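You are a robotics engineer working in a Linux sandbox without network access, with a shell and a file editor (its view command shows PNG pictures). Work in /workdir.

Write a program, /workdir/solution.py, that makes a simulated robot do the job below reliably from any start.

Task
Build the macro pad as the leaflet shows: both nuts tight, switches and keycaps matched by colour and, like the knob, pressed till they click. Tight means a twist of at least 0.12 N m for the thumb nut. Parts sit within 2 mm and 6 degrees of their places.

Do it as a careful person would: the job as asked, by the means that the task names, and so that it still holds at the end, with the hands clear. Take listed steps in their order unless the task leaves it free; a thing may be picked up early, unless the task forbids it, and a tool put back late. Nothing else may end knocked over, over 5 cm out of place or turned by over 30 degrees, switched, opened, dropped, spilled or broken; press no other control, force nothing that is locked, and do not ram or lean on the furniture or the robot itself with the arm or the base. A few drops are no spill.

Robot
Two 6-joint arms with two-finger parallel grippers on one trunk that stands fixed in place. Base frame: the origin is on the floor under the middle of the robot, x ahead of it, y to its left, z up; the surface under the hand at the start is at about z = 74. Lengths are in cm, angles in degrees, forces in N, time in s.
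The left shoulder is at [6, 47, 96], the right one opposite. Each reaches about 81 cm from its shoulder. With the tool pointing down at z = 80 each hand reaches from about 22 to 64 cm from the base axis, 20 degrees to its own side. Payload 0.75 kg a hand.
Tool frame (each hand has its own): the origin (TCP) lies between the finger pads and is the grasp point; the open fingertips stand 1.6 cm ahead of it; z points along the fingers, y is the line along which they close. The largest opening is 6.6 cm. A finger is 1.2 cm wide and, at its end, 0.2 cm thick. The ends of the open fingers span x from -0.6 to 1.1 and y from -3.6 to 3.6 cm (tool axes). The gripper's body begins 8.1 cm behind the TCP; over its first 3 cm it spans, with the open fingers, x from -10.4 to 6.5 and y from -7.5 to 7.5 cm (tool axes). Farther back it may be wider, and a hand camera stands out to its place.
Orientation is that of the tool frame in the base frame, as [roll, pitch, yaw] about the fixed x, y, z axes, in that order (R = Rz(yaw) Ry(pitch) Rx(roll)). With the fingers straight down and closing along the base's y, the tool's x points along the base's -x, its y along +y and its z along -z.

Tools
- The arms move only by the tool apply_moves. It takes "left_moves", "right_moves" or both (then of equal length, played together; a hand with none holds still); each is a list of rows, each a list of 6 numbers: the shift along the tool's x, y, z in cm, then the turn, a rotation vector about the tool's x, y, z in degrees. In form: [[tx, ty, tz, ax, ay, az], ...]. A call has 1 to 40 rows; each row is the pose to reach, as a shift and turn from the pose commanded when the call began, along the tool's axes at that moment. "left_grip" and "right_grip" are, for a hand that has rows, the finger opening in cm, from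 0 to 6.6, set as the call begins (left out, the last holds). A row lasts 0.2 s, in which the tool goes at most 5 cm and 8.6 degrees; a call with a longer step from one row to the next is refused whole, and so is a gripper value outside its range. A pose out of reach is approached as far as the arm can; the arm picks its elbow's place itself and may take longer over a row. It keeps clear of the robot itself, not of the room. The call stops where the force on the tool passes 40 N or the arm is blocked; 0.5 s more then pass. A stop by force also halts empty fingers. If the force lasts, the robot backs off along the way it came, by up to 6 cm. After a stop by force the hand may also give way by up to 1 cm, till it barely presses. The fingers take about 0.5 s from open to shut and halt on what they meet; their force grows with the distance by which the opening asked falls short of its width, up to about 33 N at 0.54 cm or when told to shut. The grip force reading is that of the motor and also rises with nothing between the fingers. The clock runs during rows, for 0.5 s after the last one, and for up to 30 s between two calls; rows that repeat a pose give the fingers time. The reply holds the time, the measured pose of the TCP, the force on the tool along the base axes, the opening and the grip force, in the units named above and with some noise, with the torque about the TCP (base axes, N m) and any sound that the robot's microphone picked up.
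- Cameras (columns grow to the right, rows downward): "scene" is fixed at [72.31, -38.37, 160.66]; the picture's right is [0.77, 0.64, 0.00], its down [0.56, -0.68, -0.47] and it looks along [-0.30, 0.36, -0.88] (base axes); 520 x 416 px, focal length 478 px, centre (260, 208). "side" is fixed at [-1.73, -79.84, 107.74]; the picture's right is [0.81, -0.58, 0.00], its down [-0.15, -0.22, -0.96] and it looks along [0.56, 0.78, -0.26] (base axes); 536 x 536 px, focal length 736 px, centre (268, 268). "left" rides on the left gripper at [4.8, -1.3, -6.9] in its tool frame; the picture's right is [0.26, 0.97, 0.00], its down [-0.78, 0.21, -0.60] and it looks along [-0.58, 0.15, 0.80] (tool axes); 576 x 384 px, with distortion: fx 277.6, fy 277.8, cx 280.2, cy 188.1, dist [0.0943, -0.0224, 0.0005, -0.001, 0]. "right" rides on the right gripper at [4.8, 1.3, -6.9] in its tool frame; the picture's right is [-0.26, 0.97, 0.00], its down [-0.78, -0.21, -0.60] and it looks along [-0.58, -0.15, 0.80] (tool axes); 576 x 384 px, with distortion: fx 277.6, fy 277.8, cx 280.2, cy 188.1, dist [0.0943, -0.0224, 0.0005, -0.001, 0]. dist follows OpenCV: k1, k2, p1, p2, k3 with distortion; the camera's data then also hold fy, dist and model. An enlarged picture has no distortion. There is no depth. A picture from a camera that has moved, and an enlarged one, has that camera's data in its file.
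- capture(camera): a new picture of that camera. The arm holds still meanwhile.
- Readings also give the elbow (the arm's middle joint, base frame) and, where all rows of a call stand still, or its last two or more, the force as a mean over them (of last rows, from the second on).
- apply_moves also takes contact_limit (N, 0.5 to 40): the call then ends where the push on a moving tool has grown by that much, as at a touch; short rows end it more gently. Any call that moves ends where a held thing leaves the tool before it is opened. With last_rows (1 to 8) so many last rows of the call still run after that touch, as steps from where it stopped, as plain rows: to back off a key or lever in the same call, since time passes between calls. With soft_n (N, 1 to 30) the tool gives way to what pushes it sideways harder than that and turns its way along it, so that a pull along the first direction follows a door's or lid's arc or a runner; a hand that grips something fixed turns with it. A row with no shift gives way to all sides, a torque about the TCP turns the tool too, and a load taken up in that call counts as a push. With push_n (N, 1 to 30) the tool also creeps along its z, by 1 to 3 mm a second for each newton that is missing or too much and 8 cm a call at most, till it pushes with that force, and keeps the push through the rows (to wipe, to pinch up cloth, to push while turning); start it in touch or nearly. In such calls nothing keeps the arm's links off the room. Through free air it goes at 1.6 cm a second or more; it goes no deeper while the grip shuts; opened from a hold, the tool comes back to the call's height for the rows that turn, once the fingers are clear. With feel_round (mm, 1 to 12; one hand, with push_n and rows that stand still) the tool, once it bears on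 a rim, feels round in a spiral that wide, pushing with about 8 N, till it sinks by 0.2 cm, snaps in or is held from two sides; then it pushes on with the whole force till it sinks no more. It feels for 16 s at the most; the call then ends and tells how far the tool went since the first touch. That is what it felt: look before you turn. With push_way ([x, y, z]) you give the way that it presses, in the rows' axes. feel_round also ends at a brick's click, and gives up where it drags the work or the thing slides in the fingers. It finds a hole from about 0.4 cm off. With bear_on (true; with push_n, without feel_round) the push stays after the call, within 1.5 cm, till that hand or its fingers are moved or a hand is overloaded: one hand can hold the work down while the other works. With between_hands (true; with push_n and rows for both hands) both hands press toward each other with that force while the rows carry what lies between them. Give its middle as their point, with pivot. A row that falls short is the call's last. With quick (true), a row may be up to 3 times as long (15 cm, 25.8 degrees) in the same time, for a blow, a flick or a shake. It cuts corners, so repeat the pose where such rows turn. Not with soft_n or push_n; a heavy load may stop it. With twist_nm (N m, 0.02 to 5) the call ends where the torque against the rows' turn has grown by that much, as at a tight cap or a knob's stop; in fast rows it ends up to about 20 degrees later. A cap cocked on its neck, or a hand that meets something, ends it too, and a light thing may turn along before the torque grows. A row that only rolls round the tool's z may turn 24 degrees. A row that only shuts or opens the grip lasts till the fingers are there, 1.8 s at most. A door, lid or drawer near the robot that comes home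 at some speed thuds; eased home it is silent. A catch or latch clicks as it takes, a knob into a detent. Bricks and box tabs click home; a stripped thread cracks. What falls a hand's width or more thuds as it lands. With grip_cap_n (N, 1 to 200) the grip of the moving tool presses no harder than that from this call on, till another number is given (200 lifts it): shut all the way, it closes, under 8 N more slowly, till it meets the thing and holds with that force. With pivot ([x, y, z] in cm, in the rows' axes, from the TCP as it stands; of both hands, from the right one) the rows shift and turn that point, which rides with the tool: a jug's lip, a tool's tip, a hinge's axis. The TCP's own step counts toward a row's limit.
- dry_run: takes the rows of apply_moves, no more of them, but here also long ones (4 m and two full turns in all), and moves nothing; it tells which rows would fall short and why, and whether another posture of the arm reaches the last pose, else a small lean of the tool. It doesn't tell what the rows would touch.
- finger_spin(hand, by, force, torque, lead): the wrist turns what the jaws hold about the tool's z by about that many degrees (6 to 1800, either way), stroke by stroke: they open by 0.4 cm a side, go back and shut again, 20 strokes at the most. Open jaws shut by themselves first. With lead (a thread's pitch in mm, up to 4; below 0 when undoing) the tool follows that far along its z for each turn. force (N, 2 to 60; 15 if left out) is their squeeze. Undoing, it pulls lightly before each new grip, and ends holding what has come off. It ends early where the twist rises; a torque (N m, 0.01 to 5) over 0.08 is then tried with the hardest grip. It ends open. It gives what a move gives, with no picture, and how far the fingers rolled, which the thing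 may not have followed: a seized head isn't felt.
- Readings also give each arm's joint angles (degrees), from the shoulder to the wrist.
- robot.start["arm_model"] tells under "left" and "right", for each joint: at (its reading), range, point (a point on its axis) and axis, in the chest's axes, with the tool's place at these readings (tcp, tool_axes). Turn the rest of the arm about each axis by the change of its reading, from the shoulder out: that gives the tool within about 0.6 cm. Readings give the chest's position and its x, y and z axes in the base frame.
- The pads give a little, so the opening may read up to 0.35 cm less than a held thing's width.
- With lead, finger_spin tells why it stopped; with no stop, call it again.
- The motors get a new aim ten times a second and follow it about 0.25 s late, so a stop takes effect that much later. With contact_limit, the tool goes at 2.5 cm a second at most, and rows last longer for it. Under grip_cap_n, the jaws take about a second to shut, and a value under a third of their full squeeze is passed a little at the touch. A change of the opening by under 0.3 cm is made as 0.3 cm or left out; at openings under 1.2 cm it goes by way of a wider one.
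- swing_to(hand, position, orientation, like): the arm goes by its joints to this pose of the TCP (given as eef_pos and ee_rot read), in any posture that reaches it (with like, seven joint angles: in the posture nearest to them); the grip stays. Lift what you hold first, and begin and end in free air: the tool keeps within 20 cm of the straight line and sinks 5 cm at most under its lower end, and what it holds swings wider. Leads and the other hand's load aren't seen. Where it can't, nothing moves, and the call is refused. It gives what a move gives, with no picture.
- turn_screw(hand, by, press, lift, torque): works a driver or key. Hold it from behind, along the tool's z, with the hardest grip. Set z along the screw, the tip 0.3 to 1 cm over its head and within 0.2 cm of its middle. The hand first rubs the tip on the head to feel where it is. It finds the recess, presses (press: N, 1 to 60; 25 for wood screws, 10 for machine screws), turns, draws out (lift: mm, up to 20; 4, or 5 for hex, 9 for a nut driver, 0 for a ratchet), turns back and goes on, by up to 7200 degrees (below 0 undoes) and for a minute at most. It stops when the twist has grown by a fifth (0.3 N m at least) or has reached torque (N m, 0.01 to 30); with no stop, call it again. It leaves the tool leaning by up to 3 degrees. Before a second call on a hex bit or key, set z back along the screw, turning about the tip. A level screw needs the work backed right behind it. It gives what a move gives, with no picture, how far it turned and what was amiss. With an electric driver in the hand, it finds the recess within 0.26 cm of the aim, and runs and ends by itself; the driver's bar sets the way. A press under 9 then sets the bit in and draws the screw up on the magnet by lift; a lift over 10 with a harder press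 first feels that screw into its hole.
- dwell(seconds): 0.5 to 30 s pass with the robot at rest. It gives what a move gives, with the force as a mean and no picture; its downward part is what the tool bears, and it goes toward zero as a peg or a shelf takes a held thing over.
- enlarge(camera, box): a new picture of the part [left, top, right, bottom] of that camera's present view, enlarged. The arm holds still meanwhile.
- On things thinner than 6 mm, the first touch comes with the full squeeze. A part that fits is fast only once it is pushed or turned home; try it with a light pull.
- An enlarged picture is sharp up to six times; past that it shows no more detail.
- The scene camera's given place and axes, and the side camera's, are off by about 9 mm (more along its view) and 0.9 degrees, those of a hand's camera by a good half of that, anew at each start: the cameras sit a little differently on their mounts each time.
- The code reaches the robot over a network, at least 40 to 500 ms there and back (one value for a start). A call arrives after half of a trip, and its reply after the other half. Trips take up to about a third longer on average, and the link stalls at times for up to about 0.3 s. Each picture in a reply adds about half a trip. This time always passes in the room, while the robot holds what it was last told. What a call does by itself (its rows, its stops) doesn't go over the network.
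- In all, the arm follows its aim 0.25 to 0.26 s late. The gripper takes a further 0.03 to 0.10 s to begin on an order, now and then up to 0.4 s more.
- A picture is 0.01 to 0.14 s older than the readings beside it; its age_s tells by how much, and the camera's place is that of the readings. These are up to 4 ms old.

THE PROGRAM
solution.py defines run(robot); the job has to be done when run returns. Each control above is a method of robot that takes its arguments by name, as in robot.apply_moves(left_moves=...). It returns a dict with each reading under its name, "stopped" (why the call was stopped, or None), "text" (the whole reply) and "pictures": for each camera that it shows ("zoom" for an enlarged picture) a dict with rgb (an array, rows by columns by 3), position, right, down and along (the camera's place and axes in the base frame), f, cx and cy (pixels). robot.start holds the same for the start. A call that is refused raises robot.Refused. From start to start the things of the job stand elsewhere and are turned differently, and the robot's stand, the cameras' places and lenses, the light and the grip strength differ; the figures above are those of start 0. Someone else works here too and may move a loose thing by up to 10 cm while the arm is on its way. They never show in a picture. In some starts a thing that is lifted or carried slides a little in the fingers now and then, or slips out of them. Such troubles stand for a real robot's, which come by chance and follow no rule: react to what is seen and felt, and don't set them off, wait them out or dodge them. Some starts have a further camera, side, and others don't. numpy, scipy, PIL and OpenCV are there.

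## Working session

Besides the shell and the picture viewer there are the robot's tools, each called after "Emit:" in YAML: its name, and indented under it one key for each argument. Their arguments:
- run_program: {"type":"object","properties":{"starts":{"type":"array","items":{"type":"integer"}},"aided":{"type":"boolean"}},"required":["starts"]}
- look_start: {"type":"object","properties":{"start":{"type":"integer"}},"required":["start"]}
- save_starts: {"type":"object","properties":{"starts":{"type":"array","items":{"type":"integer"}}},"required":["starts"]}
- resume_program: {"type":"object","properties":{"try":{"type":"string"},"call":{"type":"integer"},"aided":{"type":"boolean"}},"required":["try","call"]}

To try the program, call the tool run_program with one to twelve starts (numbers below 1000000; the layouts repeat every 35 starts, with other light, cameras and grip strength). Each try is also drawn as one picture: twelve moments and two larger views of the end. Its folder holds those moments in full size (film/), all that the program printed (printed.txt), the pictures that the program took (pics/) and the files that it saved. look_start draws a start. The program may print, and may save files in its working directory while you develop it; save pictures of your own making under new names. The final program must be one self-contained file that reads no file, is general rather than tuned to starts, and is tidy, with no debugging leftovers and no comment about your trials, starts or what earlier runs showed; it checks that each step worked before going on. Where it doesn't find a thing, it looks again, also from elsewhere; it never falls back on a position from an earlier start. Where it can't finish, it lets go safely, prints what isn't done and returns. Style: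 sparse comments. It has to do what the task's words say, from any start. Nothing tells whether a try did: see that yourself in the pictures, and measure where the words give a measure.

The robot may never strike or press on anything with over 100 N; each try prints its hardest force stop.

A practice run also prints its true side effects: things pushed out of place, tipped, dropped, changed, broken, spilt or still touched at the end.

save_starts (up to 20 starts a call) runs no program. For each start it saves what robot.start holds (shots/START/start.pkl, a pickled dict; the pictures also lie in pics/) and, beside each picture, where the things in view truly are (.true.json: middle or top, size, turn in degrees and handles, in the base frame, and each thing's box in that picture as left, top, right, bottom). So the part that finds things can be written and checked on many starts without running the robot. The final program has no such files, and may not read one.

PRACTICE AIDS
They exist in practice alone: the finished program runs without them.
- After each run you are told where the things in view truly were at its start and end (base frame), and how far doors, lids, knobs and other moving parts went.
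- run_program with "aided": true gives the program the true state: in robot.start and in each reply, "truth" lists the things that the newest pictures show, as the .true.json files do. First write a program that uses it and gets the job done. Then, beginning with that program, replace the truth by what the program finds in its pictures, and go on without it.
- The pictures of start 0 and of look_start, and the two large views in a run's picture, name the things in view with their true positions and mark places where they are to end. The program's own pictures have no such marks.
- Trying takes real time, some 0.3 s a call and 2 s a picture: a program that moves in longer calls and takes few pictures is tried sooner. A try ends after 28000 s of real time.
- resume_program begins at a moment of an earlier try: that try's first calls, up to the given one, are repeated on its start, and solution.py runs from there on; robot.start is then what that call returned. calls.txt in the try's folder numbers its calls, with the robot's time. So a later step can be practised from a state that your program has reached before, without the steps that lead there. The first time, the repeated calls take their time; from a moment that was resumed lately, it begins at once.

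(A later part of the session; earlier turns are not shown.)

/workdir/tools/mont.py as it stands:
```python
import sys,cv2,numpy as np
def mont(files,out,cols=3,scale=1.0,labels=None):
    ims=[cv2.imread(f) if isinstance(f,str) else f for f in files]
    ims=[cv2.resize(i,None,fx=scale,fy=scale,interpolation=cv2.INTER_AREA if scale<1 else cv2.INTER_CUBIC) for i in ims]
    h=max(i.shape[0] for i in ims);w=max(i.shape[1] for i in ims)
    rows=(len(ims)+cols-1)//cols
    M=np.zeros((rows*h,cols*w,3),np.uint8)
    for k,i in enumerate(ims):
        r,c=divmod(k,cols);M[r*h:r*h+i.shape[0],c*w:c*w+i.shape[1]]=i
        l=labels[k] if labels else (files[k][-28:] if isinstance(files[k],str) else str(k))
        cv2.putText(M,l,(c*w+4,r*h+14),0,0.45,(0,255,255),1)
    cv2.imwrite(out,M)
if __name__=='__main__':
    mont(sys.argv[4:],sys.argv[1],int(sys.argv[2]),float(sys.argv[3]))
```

```bash
cd /workdir/runs && cat 033_start0/printed.txt; grep -n -E "PRESS|OFFER|INSPECT|>> (persist|recover|take|put_down|press_top)|<< take|identify" 033_start0/log.txt | cut -c1-150 | sed -n '1,400p' | awk 'NR<45 || /cap/ || /PRESS/' | head -120
```

```text
the board: the board cannot be got hold of [179]
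the board: the board cannot be got hold of [217]
the board: the board cannot be got hold of [255]
the board: the board cannot be got hold of [293]
the board: the board cannot be got hold of [331]
nut 2: row 1 steps farther than a row can; nothing moved [648]
nut 2: row 1 steps farther than a row can; nothing moved [690]
the blue switch: the blue switch lies askew in the fingers [1065]
the orange cap: the cap is not in its place [1271]
the orange cap: the cap does not click home [1336]
the orange cap: the cap does not click home [1398]
the orange cap: the cap does not click home [1460]
the orange cap: the cap does not click home [1522]
the orange cap: the cap is not in its place [1565]
FAILED the orange cap
cpu 85 real 2656
117:>> persist the board  board [153]
118:>> take nut way(left a345 s0 l0 o3.1 c0.4 [43.  9.]) [153]
121:      identify nut 0.8 221 [-0.04  0.16 -0.05  0.3   0.25 -0.44] None
127:<< take True
128:>> put_down  [164]
220:>> take board way(left a0 s0 l0 o6.5 c0.9 None) [266]
229:<< take False
230:>> take board way(left a0 s0 l0 o6.5 c0.9 None) [273]
239:<< take False
240:>> take board way(left a0 s0 l0 o6.5 c0.9 None) [279]
249:<< take False
250:>> take board way(left a0 s0 l0 o6.5 c1.0 None) [285]
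259:<< take False
260:>> take board way(left a0 s0 l0 o6.5 c0.9 None) [294]
269:<< take False
270:>> take board way(left a0 s0 l0 o6.5 c0.7 None) [302]
279:<< take False
280:>> take board way(left a0 s0 l0 o6.5 c0.8 None) [310]
289:<< take False
290:>> take board way(left a0 s0 l0 o6.5 c0.9 None) [318]
299:<< take False
300:>> recover [327]
313:   INSPECT board 0.32 [-0.13 -0.03  0.48 -0.21  1.1   0.14] True
314:>> take board way(left a0 s0 l0 o6.5 c0.9 None) [334]
323:<< take False
324:>> take board way(left a0 s0 l0 o6.5 c1.1 None) [342]
333:<< take False
334:>> take board way(left a0 s0 l0 o6.5 c1.0 None) [350]
343:<< take False
344:>> take board way(left a0 s0 l0 o6.5 c1.0 None) [360]
353:<< take False
354:>> take board way(left a0 s0 l0 o6.5 c0.9 None) [369]
363:<< take False
364:>> take board way(left a0 s0 l0 o6.5 c1.0 None) [377]
373:<< take False
374:>> take board way(left a0 s0 l0 o6.5 c0.9 None) [384]
383:<< take False
384:>> take board way(left a0 s0 l0 o6.5 c1.0 None) [392]
393:<< take False
394:>> recover [400]
407:   INSPECT board 0.31 [-0.15 -0.03  0.48 -0.15  0.77  0.01] True
408:>> take board way(left a0 s0 l0 o6.5 c0.9 None) [409]
417:<< take False
418:>> take board way(left a0 s0 l0 o6.5 c0.9 None) [419]
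1444:   PRESS True [ 0.1  1.1 18.3]
1516:   PRESS True [-0.1  1.2 17.4]
1584:   PRESS True [-1.2  1.4 10.7]
1661:   PRESS True [-0.4  2.5 22.5]
1730:   PRESS True [-0.6  1.5 19.4]
1877:   PRESS True [ 1.  -0.5 17. ]
1952:   PRESS True [ 0.7  0.5 19.9]
1964:>> persist the yellow cap  cap yellow  [2169]
1965:>> take yellow cap way(right a0 s0 l0 o3.1 c0.0 [28.  1.]) [2169]
1969:      identify cap 0.76 179 [-0.04  0.1   0.07  0.1   0.33 28.08] yellow
1992:>> take yellow cap way(left a270 s0 l0 o3.1 c0.4 None) [2193]
1996:      identify cap 0.69 176 [ 0.35  0.03 -0.04  0.47  0.01 65.46] yellow
2015:   OFFER yellow cap 0 0.13 [ 0.04 -0.01 -0.13] [-0.63  0.07 -0.17]
2018:   PRESS True [ 0.2  0.4 10.1]
2028:   INSPECT cap 0.63 [-0.04  0.    0.05 -0.03  1.03  0.18] True
2030:>> persist the orange cap  cap orange  [2221]
2031:>> take orange cap way(right a0 s0 l28 o3.1 c2.4 [28.  1.]) [2221]
2035:      identify cap 0.75 183 [-0.    0.14  0.09  0.43  0.39 15.71] orange
2059:>> take orange cap way(left a270 s0 l0 o3.1 c0.4 None) [2247]
2063:      identify cap 0.69 172 [ 0.17 -0.19 -0.1   0.57  0.46 65.23] orange
2081:   OFFER orange cap 0 0.15 [ 0.02  0.   -0.15] [-0.27 -0.3   0.16]
2086:   PRESS True [-0.8  1.8 20.5]
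2096:   INSPECT cap 0.57 [-0.03 -0.01  0.05 -0.65  1.03  0.23] True
2112:   INSPECT cap 0.63 [-0.04 -0.    0.08  0.3   1.02  0.14] True
2119:   INSPECT cap 0.61 [-0.04 -0.    0.1   0.21  1.    0.22] True
2120:>> press_top cap   [2288]
2126:   INSPECT cap 0.6 [-0.05 -0.    0.13  0.88  1.05  0.05] True
2140:   PRESS False [-1.5  2.  31.3]
2151:   INSPECT cap 0.6 [-0.05 -0.    0.1  -0.03  1.28  0.3 ] True
2152:>> press_top cap   [2311]
2158:   INSPECT cap 0.59 [-0.05 -0.    0.13  0.55  0.99  0.09] True
2171:   PRESS False [ 0.1  0.1 30.5]
2182:   INSPECT cap 0.61 [-0.04 -0.    0.1   0.58  0.99  0.06] True
2183:>> press_top cap   [2332]
2189:   INSPECT cap 0.57 [-0.05 -0.    0.13  0.57  0.94  0.08] True
2206:   PRESS False [-1.   1.  33.4]
2226:   INSPECT cap 0.59 [-0.05  0.    0.1   0.38  1.18  0.22] True
2233:   INSPECT cap 0.59 [-0.05  0.    0.11  0.47  1.21  0.2 ] True
2234:>> press_top cap   [2364]
2240:   INSPECT cap 0.61 [-0.05 -0.    0.13  0.75  0.91  0.04] True
2253:   PRESS False [-0.8  1.5 33. ]
2264:   INSPECT cap 0.62 [-0.05 -0.01  0.09 -0.04  1.27  0.26] True
2265:>> press_top cap   [2388]
2271:   INSPECT cap 0.59 [-0.06 -0.    0.14  0.62  1.06  0.06] True
2286:   PRESS False [-1.5  2.4 33. ]
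2297:   INSPECT cap 0.59 [-0.05  0.    0.11  0.32  1.31  0.26] True
2298:>> press_top cap   [2413]
2304:   INSPECT cap 0.59 [-0.05 -0.    0.13  0.57  1.12  0.15] True
2317:   PRESS False [-0.7  1.6 32.2]
2337:   INSPECT cap 0.6 [-0.04  0.    0.09  0.67  0.99  0.12] True
2344:   INSPECT cap 0.61 [-0.04 -0.    0.08  0.18  1.04  0.16] True
2345:>> press_top cap   [2444]
2351:   INSPECT cap 0.59 [-0.05 -0.    0.14  0.67  0.94  0.15] True
2364:   PRESS False [ 0.7  0.2 31.1]
2375:   INSPECT cap 0.6 [-0.05 -0.    0.11  0.18  1.17  0.24] True
2376:>> press_top cap   [2466]
2382:   INSPECT cap 0.59 [-0.05 -0.    0.13  0.51  1.06  0.19] True
2397:   PRESS False [-0.2  0.8 35.3]
2408:   INSPECT cap 0.59 [-0.05 -0.    0.11  0.25  1.03  0.27] True
2409:>> press_top cap   [2492]
2415:   INSPECT cap 0.59 [-0.06  0.    0.13  0.74  1.1   0.23] True
2428:   PRESS False [-1.8  2.2 32.4]
2448:   INSPECT cap 0.61 [-0.05 -0.    0.11  0.18  1.2   0.17] True
2455:   INSPECT cap 0.6 [-0.05 -0.01  0.1  -0.01  1.17  0.15] True
2456:>> press_top cap   [2523]
2462:   INSPECT cap 0.6 [-0.04  0.    0.1   0.71  1.01  0.17] True
2475:   PRESS False [-0.3  2.4 32.5]
2486:   INSPECT cap 0.6 [-0.05 -0.    0.11  0.48  1.02  0.16] True
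2487:>> press_top cap   [2547]
2493:   INSPECT cap 0.61 [-0.04  0.    0.1   0.56  1.    0.13] True
2506:   PRESS False [-1.4  2.5 33.8]
2517:   INSPECT cap 0.59 [-0.05 -0.    0.1  -0.21  0.99  0.3 ] True
2518:>> press_top cap   [2572]
2524:   INSPECT cap 0.6 [-0.06  0.    0.14  0.72  1.1   0.18] True
2539:   PRESS False [-2.   2.1 32.9]
2559:   INSPECT cap 0.61 [-0.05 -0.01  0.1   0.07  1.3   0.19] True
```

```bash
cd /workdir/runs && sed -n '218,240p' 033_start0/log.txt | cut -c1-170; grep -n "INSPECT cap 0.57" -B6 033_start0/log.txt | head -8 | cut -c1-150; grep -n "askew\|blue switch" 033_start0/log.txt | head; sed -n '1735,1790p' 033_start0/log.txt | cut -c1-170
```

```text
      fit case 0.83 652 [ 0.01  0.   -0.02  0.11  0.02  0.01] 
<< tow 
>> take board way(left a0 s0 l0 o6.5 c0.9 None) [266]
148 246s l apply 22r grip=6.53 -> [40.41, 14.83, 82.19] F[-0.4, -0.6, 1.7] Tz-0.03 w6.59 g0.1 
149 246s l enlar camera=left box=[111, 0, 456, 229] 
      search board 0.41 379 [ 0.82  0.76  0.17 -1.11 -1.62  5.21] 
      fit board 0.42 638 [-0.01 -0.    0.   -0.61  0.17 -0.04] 
150 250s l apply 14r grip=6.60 -> [39.91, 18.6, 100.63] F[0.5, -1.0, -1.7] Tz0.06 w6.59 g0.0 
151 250s l enlar camera=left box=[93, 0, 466, 248] 
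      search board 0.65 183 [-3.11 -0.53 -1.87 -3.8  12.71 -1.97] 
      fit board 0.61 257 [ 0.02 -0.03 -0.15 -3.53 -0.54 -0.28] 
<< take False
>> take board way(left a0 s0 l0 o6.5 c0.9 None) [273]
152 254s l apply 16r grip=6.53 -> [39.21, 14.94, 79.79] F[-0.6, 0.4, 1.8] Tz0.0 w6.59 g0.0 
153 254s l enlar camera=left box=[105, 0, 450, 229] 
      search board 0.27 413 [ 1.24  0.46  0.33 -2.15  1.15  4.97] 
      fit board 0.29 647 [ 0.04 -0.01 -0.1  -1.19 -0.91  0.03] 
154 258s l apply 16r grip=6.60 -> [37.97, 17.35, 98.44] F[0.3, -1.9, -2.4] Tz0.1 w6.59 g0.1 
155 258s l enlar camera=left box=[94, 0, 464, 246] 
      search board 0.66 225 [ 3.28  0.03  0.76  2.98 -5.31  0.66] 
      fit board 0.68 375 [-0.02  0.02  0.11  1.62  0.55 -0.1 ] 
<< take False
>> take board way(left a0 s0 l0 o6.5 c0.9 None) [279]
2090-1271 2178s l enlar camera=left box=[160, 43, 395, 199] 
2091-      search pad 0.76 1301 [ 0.02  0.04 -0.01  0.4  -0.32  0.02] 
2092-      fit pad 0.76 2167 [ 0.    0.    0.    0.03 -0.04  0.  ] 
2093-      fit cap 0.57 219 [-0.03 -0.    0.05 -0.58  0.89  0.24] 
2094-      fit cap 0.57 219 [-0.03 -0.01 -0.15 -0.65  1.03  0.23] 
2095-      fit cap 0.56 217 [-0.02 -0.01 -0.35 -0.67  0.63  0.19] 
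2096:   INSPECT cap 0.57 [-0.03 -0.01  0.05 -0.65  1.03  0.23] True
--
116:things plate [49.7 20.8] -80 0.00 | board [40.9 14.6] 28 0.00 | blue switch [ 27.7 -28.9] 41 0.73 | pink switch [ 37.1 -20. ] 17 0.77 | orange switch [ 42.5 -22.8] 23 0.73 | yellow switch [ 45.6 -19.2] 61 0.83 | blue cap [ 49.4 -24.7] -2 0.78 | red cap [ 51.2 -28.6] 81 0.78 | yellow cap [ 53.3 -17.9] 28 0.85 | green cap [ 53.2 -24.7] 66 0.76 | knob [ 55.1 -34.1] 2 0.66 | orange cap [ 57.4 -12.5] 15 0.82 | pink cap [ 47.1 -12.6] 1 0.73 | red switch [ 33.2 -11.3] 77 0.76 | green switch [36.8 -4.1] 3 0.74 | nut [ 37.8 -16.3] 7 0.82 | purple switch [ 38.2 -12. ] 73 0.79 | purple cap [43.5 -8.5] 10 0.82 | nut [44.9  2.8] 4 0.84 | case [53.7 -0.4] -91 0.00 leaflet 62.0
1742:>> persist the blue switch  switch blue  [2002]
1743:>> take blue switch way(right a0 s0 l0 o2.8 c0.0 [23. -1.]) [2002]
1768:>> take blue switch way(right a0 s0 l0 o2.8 c0.1 [23. -1.]) [2026]
1828:>> take blue switch way(left a0 s0 l0 o2.8 c0.9 None) [2071]
1855:   OFFER blue switch 0 0.39 [ 0.03 -0.15 -0.39] [ 0.17 -0.35 -0.11]
1863:   OFFER blue switch 1 0.38 [-0.11  0.15 -0.38] [-0.29  0.53 -0.05]
1872:   OFFER blue switch 2 0.28 [-0.02  0.   -0.28] [-0.09  0.19  0.06]
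      search pad 0.78 1354 [ 0.   -0.   -0.01  0.08 -0.05 -0.01] 
      fit pad 0.79 2319 [ 0.    0.   -0.    0.02 -0.02 -0.01] 
      fit switch 0.73 412 [ 0.03  0.01 -0.09  0.22  0.39  0.07] 
      fit switch 0.73 414 [ 0.03  0.01 -0.29  0.26  0.4   0.12] 
      fit switch 0.73 415 [ 0.03  0.01 -0.48  0.26  0.37  0.1 ] 
   INSPECT switch 0.73 [ 0.03  0.01 -0.09  0.22  0.39  0.07] True
<< persist True
>> persist the blue switch  switch blue  [2002]
>> take blue switch way(right a0 s0 l0 o2.8 c0.0 [23. -1.]) [2002]
1039 1822s l apply 22r -> [25.69, 39.72, 97.9] F[1.9, -0.6, -0.2] Tz-0.01 w2.38 g0.3 
1040 1825s r apply 13r grip=2.83 -> [28.36, -27.86, 80.41] F[0.1, -0.2, 1.7] Tz-0.11 w2.75 g0.2 
1041 1825s r enlar camera=right box=[193, 44, 368, 161] 
      identify nut 0.03 206 [ 1.39 -0.47  0.46  0.15 -0.23 -1.14] None
<< take False
>> survey  [2008]
1042 1829s r apply 17r grip=6.60 -> [22.27, -33.63, 103.16] F[0.5, 0.2, -2.4] Tz0.08 w6.55 g0.0 
1043 1829s r enlar camera=right box=[184, 0, 376, 128] 
1044 1832s r apply 9r grip=6.60 -> [32.04, -32.01, 102.92] F[-2.9, -1.6, -2.2] Tz-0.08 w6.55 g0.0 
1045 1832s r enlar camera=right box=[184, 0, 376, 128] 
<< survey 
>> survey  [2014]
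1046 1834s r apply 9r -> [26.98, -40.24, 98.18] F[3.4, 1.8, 2.2] Tz0.09 w6.55 g0.0 
1047 1838s l apply 14r grip=6.60 -> [42.78, 24.38, 101.97] F[-5.5, 2.4, -2.2] Tz0.04 w6.57 g0.1 
1048 1838s l enlar camera=left box=[184, 0, 376, 128] 
1049 1840s l apply 9r grip=6.60 -> [51.67, 24.74, 102.25] F[-6.1, 1.9, -1.7] Tz0.04 w6.57 g0.0 
1050 1840s l enlar camera=left box=[184, 0, 376, 128] 
<< survey 
>> survey  [2021]
1051 1844s l apply 12r grip=6.60 -> [34.28, 19.37, 102.43] F[4.4, -2.2, 0.9] Tz-0.06 w6.57 g0.1 
1052 1844s l enlar camera=left box=[184, 0, 376, 128] 
1053 1846s l apply 9r grip=6.60 -> [44.73, 18.76, 102.25] F[-6.3, 3.1, -1.7] Tz0.06 w6.57 g0.0 
1054 1846s l enlar camera=left box=[184, 0, 376, 128] 
<< survey 
>> take blue switch way(right a0 s0 l0 o2.8 c0.1 [23. -1.]) [2026]
1055 1851s l apply 17r -> [25.45, 39.75, 97.89] F[2.6, -1.3, 0.4] Tz-0.06 w6.57 g0.1 
1056 1854s r apply 14r grip=2.83 -> [35.73, -25.57, 80.39] F[-2.3, -3.0, 1.1] Tz-0.06 w2.85 g0.0 
1057 1854s r enlar camera=right box=[195, 44, 370, 161] 
      identify switch 0.68 395 [ 0.06  0.2  -0.08 -0.59  0.41 42.3 ] blue
1058 1857s r apply 12r -> [35.69, -25.06, 76.59] F[0.8, 0.4, 1.4] Tz0.03 w2.85 g0.1 
1059 1858s r apply 2r -> [35.75, -25.24, 76.61] F[2.3, 2.7, -1.7] Tz-0.05 w2.85 g0.1 
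1060 1859s r apply 2r -> [35.57, -25.4, 76.33] F[-1.9, -0.1, 0.9] Tz-0.03 w2.85 g0.1 
1061 1860s r apply 2r -> [35.55, -25.39, 76.04] F[-2.0, -1.4, 1.6] Tz-0.01 w2.85 g0.0 
1062 1862s r apply 3r grip=0.00 -> [35.63, -25.3, 76.03] F[0.5, 0.8, 3.6] Tz-0.05 w1.44 g32.9 
1063 1863s r apply 5r -> [35.55, -25.43, 79.03] F[0.2, -0.4, -3.2] Tz-0.05 w1.44 g33.0 
<< take True
>> put_down  [2041]
1064 1867s r apply 16r -> [22.88, -0.3, 79.17] F[-2.1, -4.7, 0.9] Tz0.04 w1.44 g32.6 
1065 1867s r enlar camera=right box=[210, 98, 358, 196] 
      fit switch 0.48 501 [ 0.08 -0.01  0.03  0.22  0.04 -0.15] 
      search switch 0.49 502 [ 0.08 -0.01  0.03  0.25 -0.01 -0.12] 
>> recover [2045]
1066 1868s r apply 1r -> [22.92, -0.22, 79.18] F[-0.2, 1.8, -1.5] Tz0.0 w1.44 g32.7 
1067 1870s r apply 7r -> [22.88, -0.41, 82.57] F[-0.4, -0.2, -3.2] Tz-0.06 w1.44 g32.5 
>> put_down  [2047]
1068 1872s r apply 7r -> [23.12, -0.01, 79.21] F[-0.9, -1.0, 1.5] Tz0.03 w1.44 g32.7 
1069 1872s r enlar camera=right box=[210, 98, 358, 196] 
```

```bash
cd /workdir && R=runs/033_start0/ov; python tools/mont.py view/m.png 3 0.9 $R/149.jpg $R/151.jpg $R/153.jpg $R/155.jpg $R/1065.jpg $R/1271.jpg
```

```text
(no output)
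```

View /workdir/view/m.png

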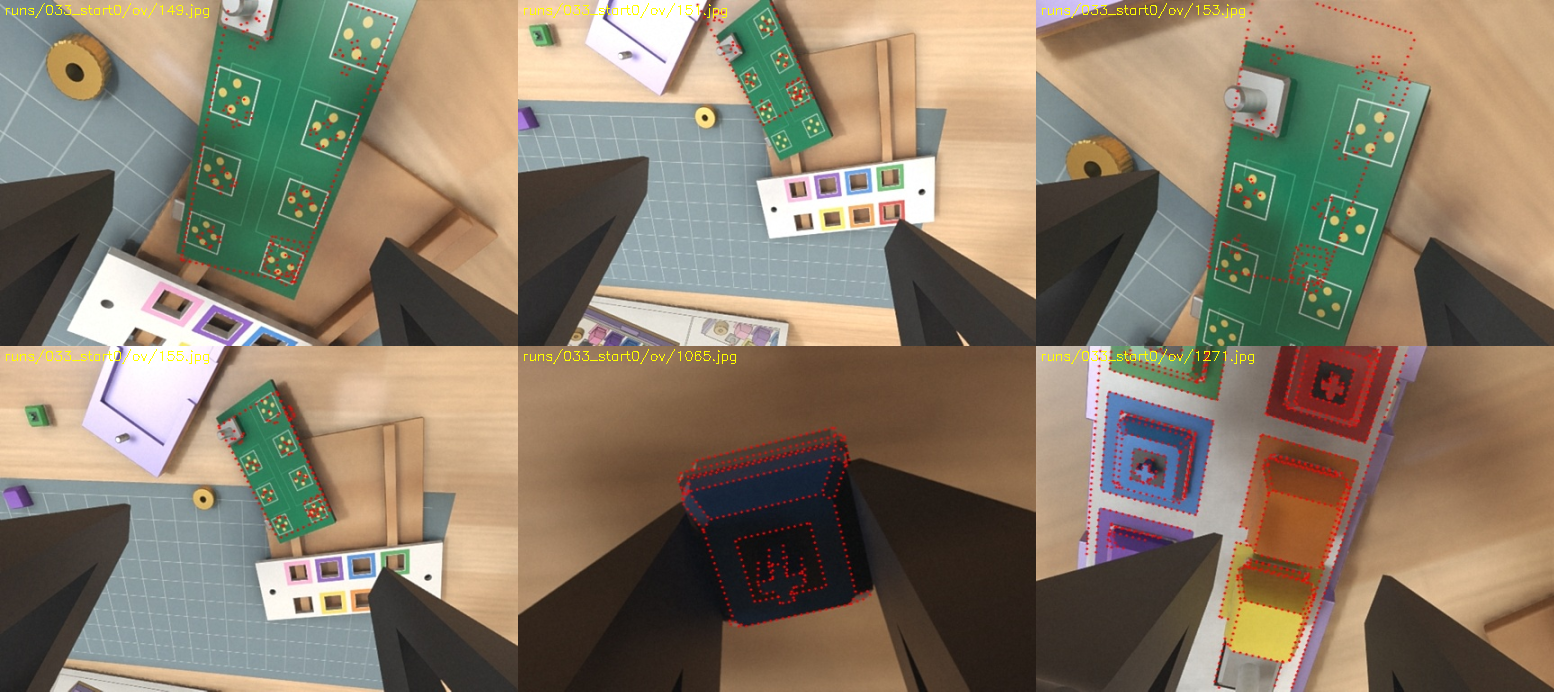

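```bash
cd /workdir/runs && for s in 0 1 2 4 5 6 8 15; do echo "== $s takes $(grep -c '<< take True' 033_start$s/log.txt)"; grep -h -E "left the tool|thud|heard: [^s]" 033_start$s/log.txt | cut -c1-200; head -12 033_start$s/printed.txt | cut -c1-100; done
```

```text
== 0 takes 24
128 212s l apply 27r -> [27.85, 9.26, 77.6] F[1.4, -0.2, 0.7] Tz-0.04 w0.0 g24.9 stopped in row 26 (left hand): the held thing left the tool; the commanded pose is now the
the board: the board cannot be got hold of [179]
the board: the board cannot be got hold of [217]
the board: the board cannot be got hold of [255]
the board: the board cannot be got hold of [293]
the board: the board cannot be got hold of [331]
nut 2: row 1 steps farther than a row can; nothing moved [648]
nut 2: row 1 steps farther than a row can; nothing moved [690]
the blue switch: the blue switch lies askew in the fingers [1065]
the orange cap: the cap is not in its place [1271]
the orange cap: the cap does not click home [1336]
the orange cap: the cap does not click home [1398]
the orange cap: the cap does not click home [1460]
== 1 takes 29
331 679s l apply twist_nm=0.14 33r -> [45.42, 21.02, 78.41] F[0.0, 0.3, 1.9] Tz-0.1 w0.0 g19.4 stopped in row 15 (left hand): the held thing left the tool; the commanded pose is now the
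nut 1: row 1 steps farther than a row can; nothing moved [241]
nut 1: row 1 steps farther than a row can; nothing moved [295]
nut 1: the nut is not between the fingers [350]
nut 2: row 1 steps farther than a row can; nothing moved [554]
nut 2: row 1 steps farther than a row can; nothing moved [601]
cpu 40 real 2653
== 2 takes 6
686 1243s l apply 3r -> [45.99, 11.04, 78.27] F[0.7, -0.8, -0.2] Tz-0.01 w0.0 g25.7 stopped in row 2 (left hand): the held thing left the tool; the commanded pose is now the 
815 1451s l apply 26r -> [36.97, 29.94, 91.82] F[1.7, -1.7, 0.0] Tz0.01 w0.0 g26.2 heard: thud / stopped in row 17 (left hand): the held thing left the tool; the commanded pose is now the
nut 1: row 1 steps farther than a row can; nothing moved [324]
nut 2: row 1 steps farther than a row can; nothing moved [507]
nut 2: row 1 steps farther than a row can; nothing moved [558]
nut 2: row 1 steps farther than a row can; nothing moved [666]
nut 2: stopped in row 2 (left hand): the held thing left the tool; the commanded pose is now the  [6
nut 2: row 1 steps farther than a row can; nothing moved [699]
nut 2: row 1 steps farther than a row can; nothing moved [814]
FAILED nut 2
^^^^^^^^^^^^^^^^^^^^^
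  File "/workdir/src/f_move.py", line 88, in cross
    self.check(arm.follow(up + across + down, grip=grip))
    ~~~~~~~~~~^^^^^^^^^^^^^^^^^^^^^^^^^^^^^^^^^^^^^^^^^^^
== 4 takes 8
nut 1: row 1 steps farther than a row can; nothing moved [177]
nut 2: row 1 steps farther than a row can; nothing moved [284]
the orange switch: row 1 steps farther than a row can; nothing moved [452]
the orange switch: row 1 steps farther than a row can; nothing moved [452]
the orange switch: row 1 steps farther than a row can; nothing moved [452]
the orange switch: row 1 steps farther than a row can; nothing moved [452]
the orange switch: row 1 steps farther than a row can; nothing moved [452]
the orange switch: row 1 steps farther than a row can; nothing moved [452]
FAILED the orange switch
 **options)
  File "<string>", line 18, in call
  File "/workdir/src/d_arm.py", line 52, in call
== 5 takes 6
101 179s l apply 16r -> [40.71, 2.59, 77.88] F[-0.8, -0.1, -0.5] Tz-0.01 w0.0 g22.0 stopped in row 12 (left hand): the held thing left the tool; the commanded pose is now the
332 631s l apply 3r -> [48.27, 13.71, 78.2] F[0.7, -0.2, -0.4] Tz0.08 w0.0 g22.0 stopped in row 3 (left hand): the held thing left the tool; the commanded pose is now the 
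527 1049s l apply twist_nm=0.14 33r -> [40.06, 4.15, 78.46] F[-1.3, 2.4, -1.1] Tz-0.01 w0.0 g21.6 stopped in row 17 (left hand): the held thing left the tool; the commanded pose is now the
888 1545s l apply twist_nm=0.14 33r -> [45.55, 12.12, 78.36] F[-1.2, 2.3, 2.4] Tz0.07 w0.0 g22.0 stopped in row 15 (left hand): the held thing left the tool; the commanded pose is now the
nut 1: row 1 steps farther than a row can; nothing moved [225]
nut 1: stopped in row 3 (left hand): the held thing left the tool; the commanded pose is now the  [3
nut 2: row 1 steps farther than a row can; nothing moved [455]
nut 2: row 1 steps farther than a row can; nothing moved [473]
nut 2: the nut is not between the fingers [546]
nut 2: row 1 steps farther than a row can; nothing moved [740]
nut 2: the nut is not between the fingers [907]
nut 2: the nut cannot be got hold of [1018]
FAILED nut 2
cpu 29 real 2177
== 6 takes 32
106 193s l apply 27r -> [39.1, 12.97, 78.06] F[0.9, 0.0, -0.6] Tz0.01 w0.0 g25.0 stopped in row 24 (left hand): the held thing left the tool; the commanded pose is now the
424 863s l apply twist_nm=0.14 33r -> [40.27, 12.18, 78.35] F[0.8, -0.7, 0.6] Tz-0.05 w0.0 g25.1 stopped in row 30 (left hand): the held thing left the tool; the commanded pose is now the
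nut 1: row 1 steps farther than a row can; nothing moved [233]
nut 1: row 1 steps farther than a row can; nothing moved [250]
nut 1: row 1 steps farther than a row can; nothing moved [272]
nut 2: row 1 steps farther than a row can; nothing moved [372]
nut 2: the nut is not between the fingers [441]
the knob: row 1 steps farther than a row can; nothing moved [1150]
the knob: row 1 steps farther than a row can; nothing moved [1150]
the knob: row 1 steps farther than a row can; nothing moved [1150]
the knob: row 1 steps farther than a row can; nothing moved [1150]
the knob: row 1 steps farther than a row can; nothing moved [1150]
the knob: row 1 steps farther than a row can; nothing moved [1150]
FAILED the knob
== 8 takes 30
nut 2: row 1 steps farther than a row can; nothing moved [373]
the pink cap: the cap cannot be got hold of [1040]
the knob: row 1 steps farther than a row can; nothing moved [1356]
the knob: row 1 steps farther than a row can; nothing moved [1356]
the knob: row 1 steps farther than a row can; nothing moved [1356]
the knob: row 1 steps farther than a row can; nothing moved [1356]
the knob: row 1 steps farther than a row can; nothing moved [1356]
the knob: row 1 steps farther than a row can; nothing moved [1356]
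FAILED the knob
 **options)
  File "<string>", line 18, in call
  File "/workdir/src/d_arm.py", line 52, in call
== 15 takes 11
705 1205s l apply 3r -> [46.18, 17.21, 78.23] F[0.2, -1.3, -0.4] Tz0.0 w0.0 g23.6 stopped in row 3 (left hand): the held thing left the tool; the commanded pose is now the 
1465 2426s l apply twist_nm=0.14 33r -> [39.94, 3.89, 78.17] F[0.1, 0.3, -0.3] Tz-0.02 w0.0 g24.0 stopped in row 23 (left hand): the held thing left the tool; the commanded pose is now the
1597 2617s l apply 3r -> [37.04, 5.56, 78.17] F[0.1, -0.3, 0.4] Tz0.02 w0.0 g23.6 stopped in row 3 (left hand): the held thing left the tool; the commanded pose is now the 
nut 1: row 1 steps farther than a row can; nothing moved [409]
nut 1: row 1 steps farther than a row can; nothing moved [537]
nut 1: row 1 steps farther than a row can; nothing moved [604]
nut 1: stopped in row 3 (left hand): the held thing left the tool; the commanded pose is now the  [7
nut 1: row 1 steps farther than a row can; nothing moved [905]
nut 2: row 1 steps farther than a row can; nothing moved [988]
nut 2: row 1 steps farther than a row can; nothing moved [1005]
nut 2: row 1 steps farther than a row can; nothing moved [1239]
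nut 2: the nut is not on its stud [1480]
nut 2: stopped in row 3 (left hand): the held thing left the tool; the commanded pose is now the  [1
the pink switch: the switch cannot be got hold of [2182]
the pink switch: the switch cannot be got hold of [2652]
```

```bash
cd /workdir/runs && grep -n "things" 033_start15/log.txt | head -1 | cut -c1-900; grep -n -E ">> persist|>> take pink|identify" 033_start15/log.txt | sed -n '/pink switch/,$p' | head -14 | cut -c1-170; echo; grep -n -E ">> persist|>> take pink|identify" 033_start8/log.txt | sed -n '/the pink cap/,$p' | head -24 | cut -c1-170
```

```text
169:things plate [49.6 31.1] -105 0.00 | board [39.8  2.9] 72 0.00 | blue switch [ 33.  -23.6] 47 0.76 | red cap [ 46.1 -24.2] 10 0.78 | green cap [ 52.9 -22.2] 62 0.88 | purple switch [59.2 -3.9] 40 0.73 | yellow cap [45.2 -6.8] 38 0.85 | purple cap [49.4 -8.9] 69 0.85 | blue cap [55.2 -5.9] 21 0.82 | pink cap [ 55.8 -12.2] 30 0.88 | red switch [33.8 -5.7] -6 0.75 | pink switch [38.4 -5.4] 8 0.75 | orange switch [ 43.3 -15.7] -3 0.75 | yellow switch [ 44.2 -10.5] 16 0.83 | green switch [30.   1.5] 30 0.73 | nut [33.3  5.8] -7 0.84 | orange cap [58.5  7.7] 42 0.83 | nut [41.1 21.6] -5 0.81 | knob [ 71.6 -17.5] 9 0.68 | case [50.   5.6] -82 0.00 leaflet 63.75
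2440:>> persist the pink switch  switch pink  [3402]
2441:>> take pink switch way(right a0 s0 l0 o2.8 c0.5 [26.  0.]) [3402]
2445:      identify switch 0.72 399 [ 0.    0.07 -0.15 -0.59  0.29  7.92] pink
2464:>> take pink switch way(left a180 s0 l0 o2.8 c0.5 None) [3423]
2468:      identify switch 0.72 396 [ 0.02 -0.25 -0.16  0.2  -0.59 67.53] red
2535:>> take pink switch way(left a180 s0 l0 o2.8 c0.5 None) [3488]
2539:      identify switch 0.74 396 [ 0.07 -0.07 -0.16  0.3  -0.64 67.39] red
2600:>> take pink switch way(left a180 s0 l0 o2.8 c0.5 None) [3552]
2604:      identify switch 0.73 401 [ 0.05 -0.07 -0.15  0.24 -0.63 67.38] red
2665:>> take pink switch way(left a180 s0 l0 o2.8 c0.5 None) [3615]
2669:      identify switch 0.72 400 [ 0.04 -0.06 -0.16  0.27 -0.55 67.49] red
2730:>> take pink switch way(left a180 s0 l0 o2.8 c0.5 None) [3678]
2734:      identify switch 0.73 397 [ 0.04 -0.04 -0.17  0.26 -0.62 67.44] red
2795:>> take pink switch way(left a180 s0 l0 o2.8 c0.5 None) [3746]

1293:>> persist the pink cap  cap pink  [1712]
1294:>> take pink cap way(right a0 s0 l14 o3.1 c1.6 [36.  6.]) [1712]
1298:      identify cap 0.81 181 [-0.    0.02  0.02  0.22  0.25 83.76] pink
1321:>> take pink cap way(left a270 s0 l0 o3.1 c0.2 None) [1745]
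1325:      identify cap 0.82 176 [ 0.04  0.01 -0.    0.52  0.53 60.58] red
1333:>> take pink cap way(left a270 s0 l0 o3.1 c0.2 None) [1760]
1336:      identify cap 0.82 176 [-0.06 -0.01  0.02  0.56  0.56 60.61] red
1397:>> take pink cap way(left a270 s0 l0 o3.1 c0.2 None) [1833]
1401:      identify cap 0.83 176 [-0.04 -0.    0.01  0.54  0.55 60.63] red
1409:>> take pink cap way(left a270 s0 l0 o3.1 c0.2 None) [1848]
1412:      identify cap 0.83 176 [-0.06 -0.03 -0.02  0.58  0.52 60.62] red
1473:>> take pink cap way(left a270 s0 l0 o3.1 c0.2 None) [1917]
1477:      identify cap 0.83 177 [-0.06  0.02  0.    0.56  0.55 60.56] red
1485:>> take pink cap way(left a270 s0 l0 o3.1 c0.3 None) [1929]
1488:      identify cap 0.83 176 [-0.06 -0.01 -0.02  0.47  0.6  60.58] red
1496:>> take pink cap way(left a270 s0 l0 o3.1 c0.2 None) [1937]
1499:      identify cap 0.82 176 [-0.06  0.02  0.02  0.56  0.5  60.62] red
1576:>> take pink cap way(left a270 s0 l0 o3.1 c0.3 None) [2013]
1580:      identify cap 0.83 176 [-0.05  0.02  0.03  0.54  0.55 60.62] pink
1628:>> persist the purple cap  cap purple  [2060]
1633:      identify cap 0.82 186 [-0.07 -0.03 -0.01 -0.3   0.63 47.92] purple
1666:      identify cap 0.85 174 [-0.    0.    0.01  0.38  0.78 60.6 ] purple
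1702:>> persist the blue cap  cap blue  [2119]
1707:      identify cap 0.79 175 [-0.02  0.    0.01 -0.09  0.79 71.14] blue
```

```bash
cd /workdir && a=$(sed -n '2467p' runs/033_start15/log.txt | cut -d' ' -f1); b=$(sed -n '2444p' runs/033_start15/log.txt | cut -d' ' -f1); c=$(sed -n '1324p' runs/033_start8/log.txt | cut -d' ' -f1); d=$(sed -n '1297p' runs/033_start8/log.txt | cut -d' ' -f1); echo $a $b $c $d; python tools/mont.py view/m.png 2 1 runs/033_start15/ov/$b.jpg runs/033_start15/ov/$a.jpg runs/033_start8/ov/$d.jpg runs/033_start8/ov/$c.jpg; sed -n '120,140p' runs/033_start0/log.txt | cut -c1-170; grep -n "left the tool" -B8 -A22 runs/033_start5/log.txt | head -45 | cut -c1-170
```

```text
1830 1813 900 879
79 136s l enlar camera=left box=[197, 55, 359, 162] 
      identify nut 0.8 221 [-0.04  0.16 -0.05  0.3   0.25 -0.44] None
80 139s l apply 11r -> [45.37, 3.5, 76.38] F[-1.1, 1.3, 1.3] Tz0.03 w3.08 g0.2 
81 140s l apply 2r -> [45.32, 3.54, 76.03] F[-3.5, 4.6, 1.0] Tz-0.07 w3.08 g0.1 
82 141s l apply 2r -> [45.32, 3.52, 75.75] F[-6.9, 7.1, 1.5] Tz0.03 w3.08 g0.0 
83 142s l apply 3r grip=0.00 -> [45.34, 3.51, 75.73] F[-7.0, 7.1, 1.3] Tz0.01 w1.67 g33.5 
84 144s l apply 5r -> [45.45, 3.33, 78.81] F[8.3, -9.0, -2.2] Tz-0.02 w1.67 g32.8 
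<< take True
>> put_down  [164]
85 148s l apply 17r -> [43.23, 9.5, 78.84] F[-0.2, 1.2, 0.9] Tz0.02 w1.67 g33.0 
86 148s l enlar camera=left box=[210, 108, 346, 199] 
      fit nut 0.72 296 [ 0.02  0.01  0.01 -0.25 -0.12 -0.22] 
87 149s l apply 6r -> [42.94, 9.6, 75.84] F[-4.8, 4.6, 2.1] Tz0.0 w1.67 g33.1 
88 150s l apply 2r -> [43.06, 9.43, 75.77] F[-5.3, 3.9, 5.5] Tz0.02 w1.67 g33.3 
89 151s l apply 2r -> [43.31, 9.31, 75.73] F[0.8, -0.6, 8.3] Tz-0.02 w1.67 g32.9 
90 152s l apply 1r -> [43.3, 9.27, 75.77] F[-3.2, 3.2, 0.6] Tz0.06 w1.67 g33.1 
91 153s l apply 2r grip=3.02 -> [43.42, 9.21, 75.79] F[-0.5, -0.1, -1.2] Tz0.04 w3.08 g0.1 
92 155s l apply 7r -> [43.43, 9.04, 79.2] F[1.0, -1.9, -2.0] Tz-0.01 w3.08 g0.1 
<< put_down 
>> tow left   (-11.086554390135442-4.592201188381076j)  [176]
93 158s l apply 12r grip=2.20 -> [52.53, 7.87, 83.57] F[-6.4, 4.5, 0.2] Tz0.01 w2.17 g0.1 
143-95 168s l enlar camera=left box=[45, 0, 576, 353] 
144-      search case 0.83 340 [-0.06 -0.02  0.05 -0.1   0.12  0.02] 
145-      fit case 0.83 569 [-0.   -0.    0.    0.    0.06  0.03] 
146-96 171s l apply 12r -> [42.84, -4.12, 78.56] F[-5.5, 7.9, 0.8] Tz-0.03 w2.16 g0.1 
147-97 172s l apply 2r -> [42.96, -4.27, 78.64] F[0.8, -0.4, 0.9] Tz-0.05 w2.16 g0.1 
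148-98 173s l apply 2r -> [42.96, -4.2, 78.47] F[-0.5, 1.8, 1.0] Tz-0.02 w2.16 g0.1 
149-99 174s l apply 2r -> [42.95, -4.0, 78.08] F[-4.5, 4.9, 1.8] Tz-0.09 w2.16 g0.1 
150-100 176s l apply 3r grip=0.00 -> [42.91, -4.08, 78.09] F[-2.3, 2.9, 3.2] Tz0.03 w0.42 g27.8 
151:101 179s l apply 16r -> [40.71, 2.59, 77.88] F[-0.8, -0.1, -0.5] Tz-0.01 w0.0 g22.0 stopped in row 12 (left hand): the held thing left the tool; the commanded pose is
152-102 180s l apply 1r -> [40.6, 2.64, 77.71] F[-3.4, 5.9, 0.7] Tz-0.04 w0.0 g21.6 
153-103 181s l apply 2r grip=2.80 -> [40.62, 2.49, 77.7] F[-2.3, 1.7, 1.7] Tz-0.05 w2.79 g0.1 
154-104 183s l apply 5r -> [40.01, 3.33, 80.78] F[3.7, -5.5, -3.4] Tz-0.01 w2.79 g0.0 
155-105 186s l apply 14r grip=6.60 -> [42.84, 8.65, 92.98] F[-1.0, 0.6, -2.3] Tz0.05 w6.59 g0.0 
156-106 186s l enlar camera=left box=[131, 0, 434, 202] 
157-      search case 0.35 670 [ 2.2   1.73  0.42  0.29 -0.38 17.95] 
158-      fit case 0.39 1112 [ 0.02  0.01 -0.07  1.06  0.19  0.55] 
159-107 190s l apply 13r grip=6.60 -> [42.76, 12.46, 102.69] F[3.7, -3.1, -0.1] Tz-0.05 w6.59 g0.0 
160-108 190s l enlar camera=left box=[95, 0, 466, 246] 
161-      search case 0.73 383 [ 2.98  1.16 -0.24  0.81 -0.76  3.39] 
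162-      fit case 0.73 638 [ 0.    0.02 -0.01  0.66 -0.4  -0.02] 
163-<< tow 
164->> tow left   (3.6739403974420594e-16+6j)  [199]
165-109 194s l apply 14r grip=2.20 -> [40.31, -0.79, 83.73] F[-5.6, 8.7, -0.9] Tz0.08 w2.25 g0.1 
166-110 194s l enlar camera=left box=[115, 0, 576, 306] 
167-      search case 0.82 369 [-0.02  0.03  0.01 -0.09  0.48  0.45] 
168-      fit case 0.82 646 [-0.    0.02 -0.03  0.23  0.28  0.15] 
169-111 197s l apply 12r -> [40.48, -0.82, 78.16] F[0.3, -2.2, 1.2] Tz-0.03 w2.25 g0.2 
170-112 198s l apply 2r -> [40.41, -0.73, 77.9] F[-2.7, 3.4, 1.3] Tz0.02 w2.25 g0.1 
171-113 199s l apply 2r -> [40.5, -0.79, 77.75] F[-2.0, 3.0, 1.3] Tz-0.01 w2.25 g0.0 
172-114 201s l apply 3r grip=0.00 -> [40.45, -0.77, 77.65] F[-2.6, 4.9, 1.1] Tz0.0 w0.42 g27.8 
173-115 204s l apply 12r -> [39.33, 4.0, 77.47] F[1.6, -10.1, -2.7] Tz0.06 w0.42 g28.1 
--
484-324 614s l apply 2r -> [47.82, 14.35, 78.24] F[0.6, 0.2, -1.6] Tz0.04 w2.75 g0.0 
485-325 616s l apply 2r -> [48.04, 14.18, 78.28] F[2.4, -2.1, -1.0] Tz-0.01 w2.75 g0.0 
486-326 617s l apply 2r -> [47.96, 14.2, 78.29] F[1.5, -0.1, -1.0] Tz0.03 w2.75 g0.1 
487-327 618s l apply 2r grip=0.00 -> [47.92, 14.22, 78.29] F[-0.2, -0.2, 0.2] Tz0.03 w1.66 g28.3 
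488-328 626s l apply twist_nm=0.14 33r -> [48.46, 13.33, 78.36] F[1.7, 0.7, -0.6] Tz-0.16 w1.66 g27.9 stopped in row 21 (left hand): the torque grew by the amount asked; 
489-329 627s l apply 3r -> [48.45, 13.27, 78.35] F[6.0, -7.2, 2.1] Tz0.0 w1.64 g28.0 
490-330 629s l apply 3r -> [48.28, 13.29, 78.35] F[6.0, -6.8, 1.4] Tz0.12 w1.57 g28.2 
491-331 630s l apply 3r -> [48.11, 13.32, 78.36] F[3.0, -3.7, 0.6] Tz0.11 w1.55 g27.9 
492:332 631s l apply 3r -> [48.27, 13.71, 78.2] F[0.7, -0.2, -0.4] Tz0.08 w0.0 g22.0 stopped in row 3 (left hand): the held thing left the tool; the commanded pose is now
493->> recover [774]
494-333 632s l apply 1r -> [48.34, 13.61, 78.19] F[-1.3, 2.1, 2.1] Tz-0.06 w0.0 g21.5 
495-334 633s l apply 2r grip=2.60 -> [48.22, 13.8, 78.0] F[-3.9, 3.1, 1.7] Tz0.0 w2.6 g0.1 
496-335 636s l apply 8r -> [48.07, 13.95, 81.25] F[-1.0, 0.6, -2.9] Tz-0.04 w2.6 g0.2 
```

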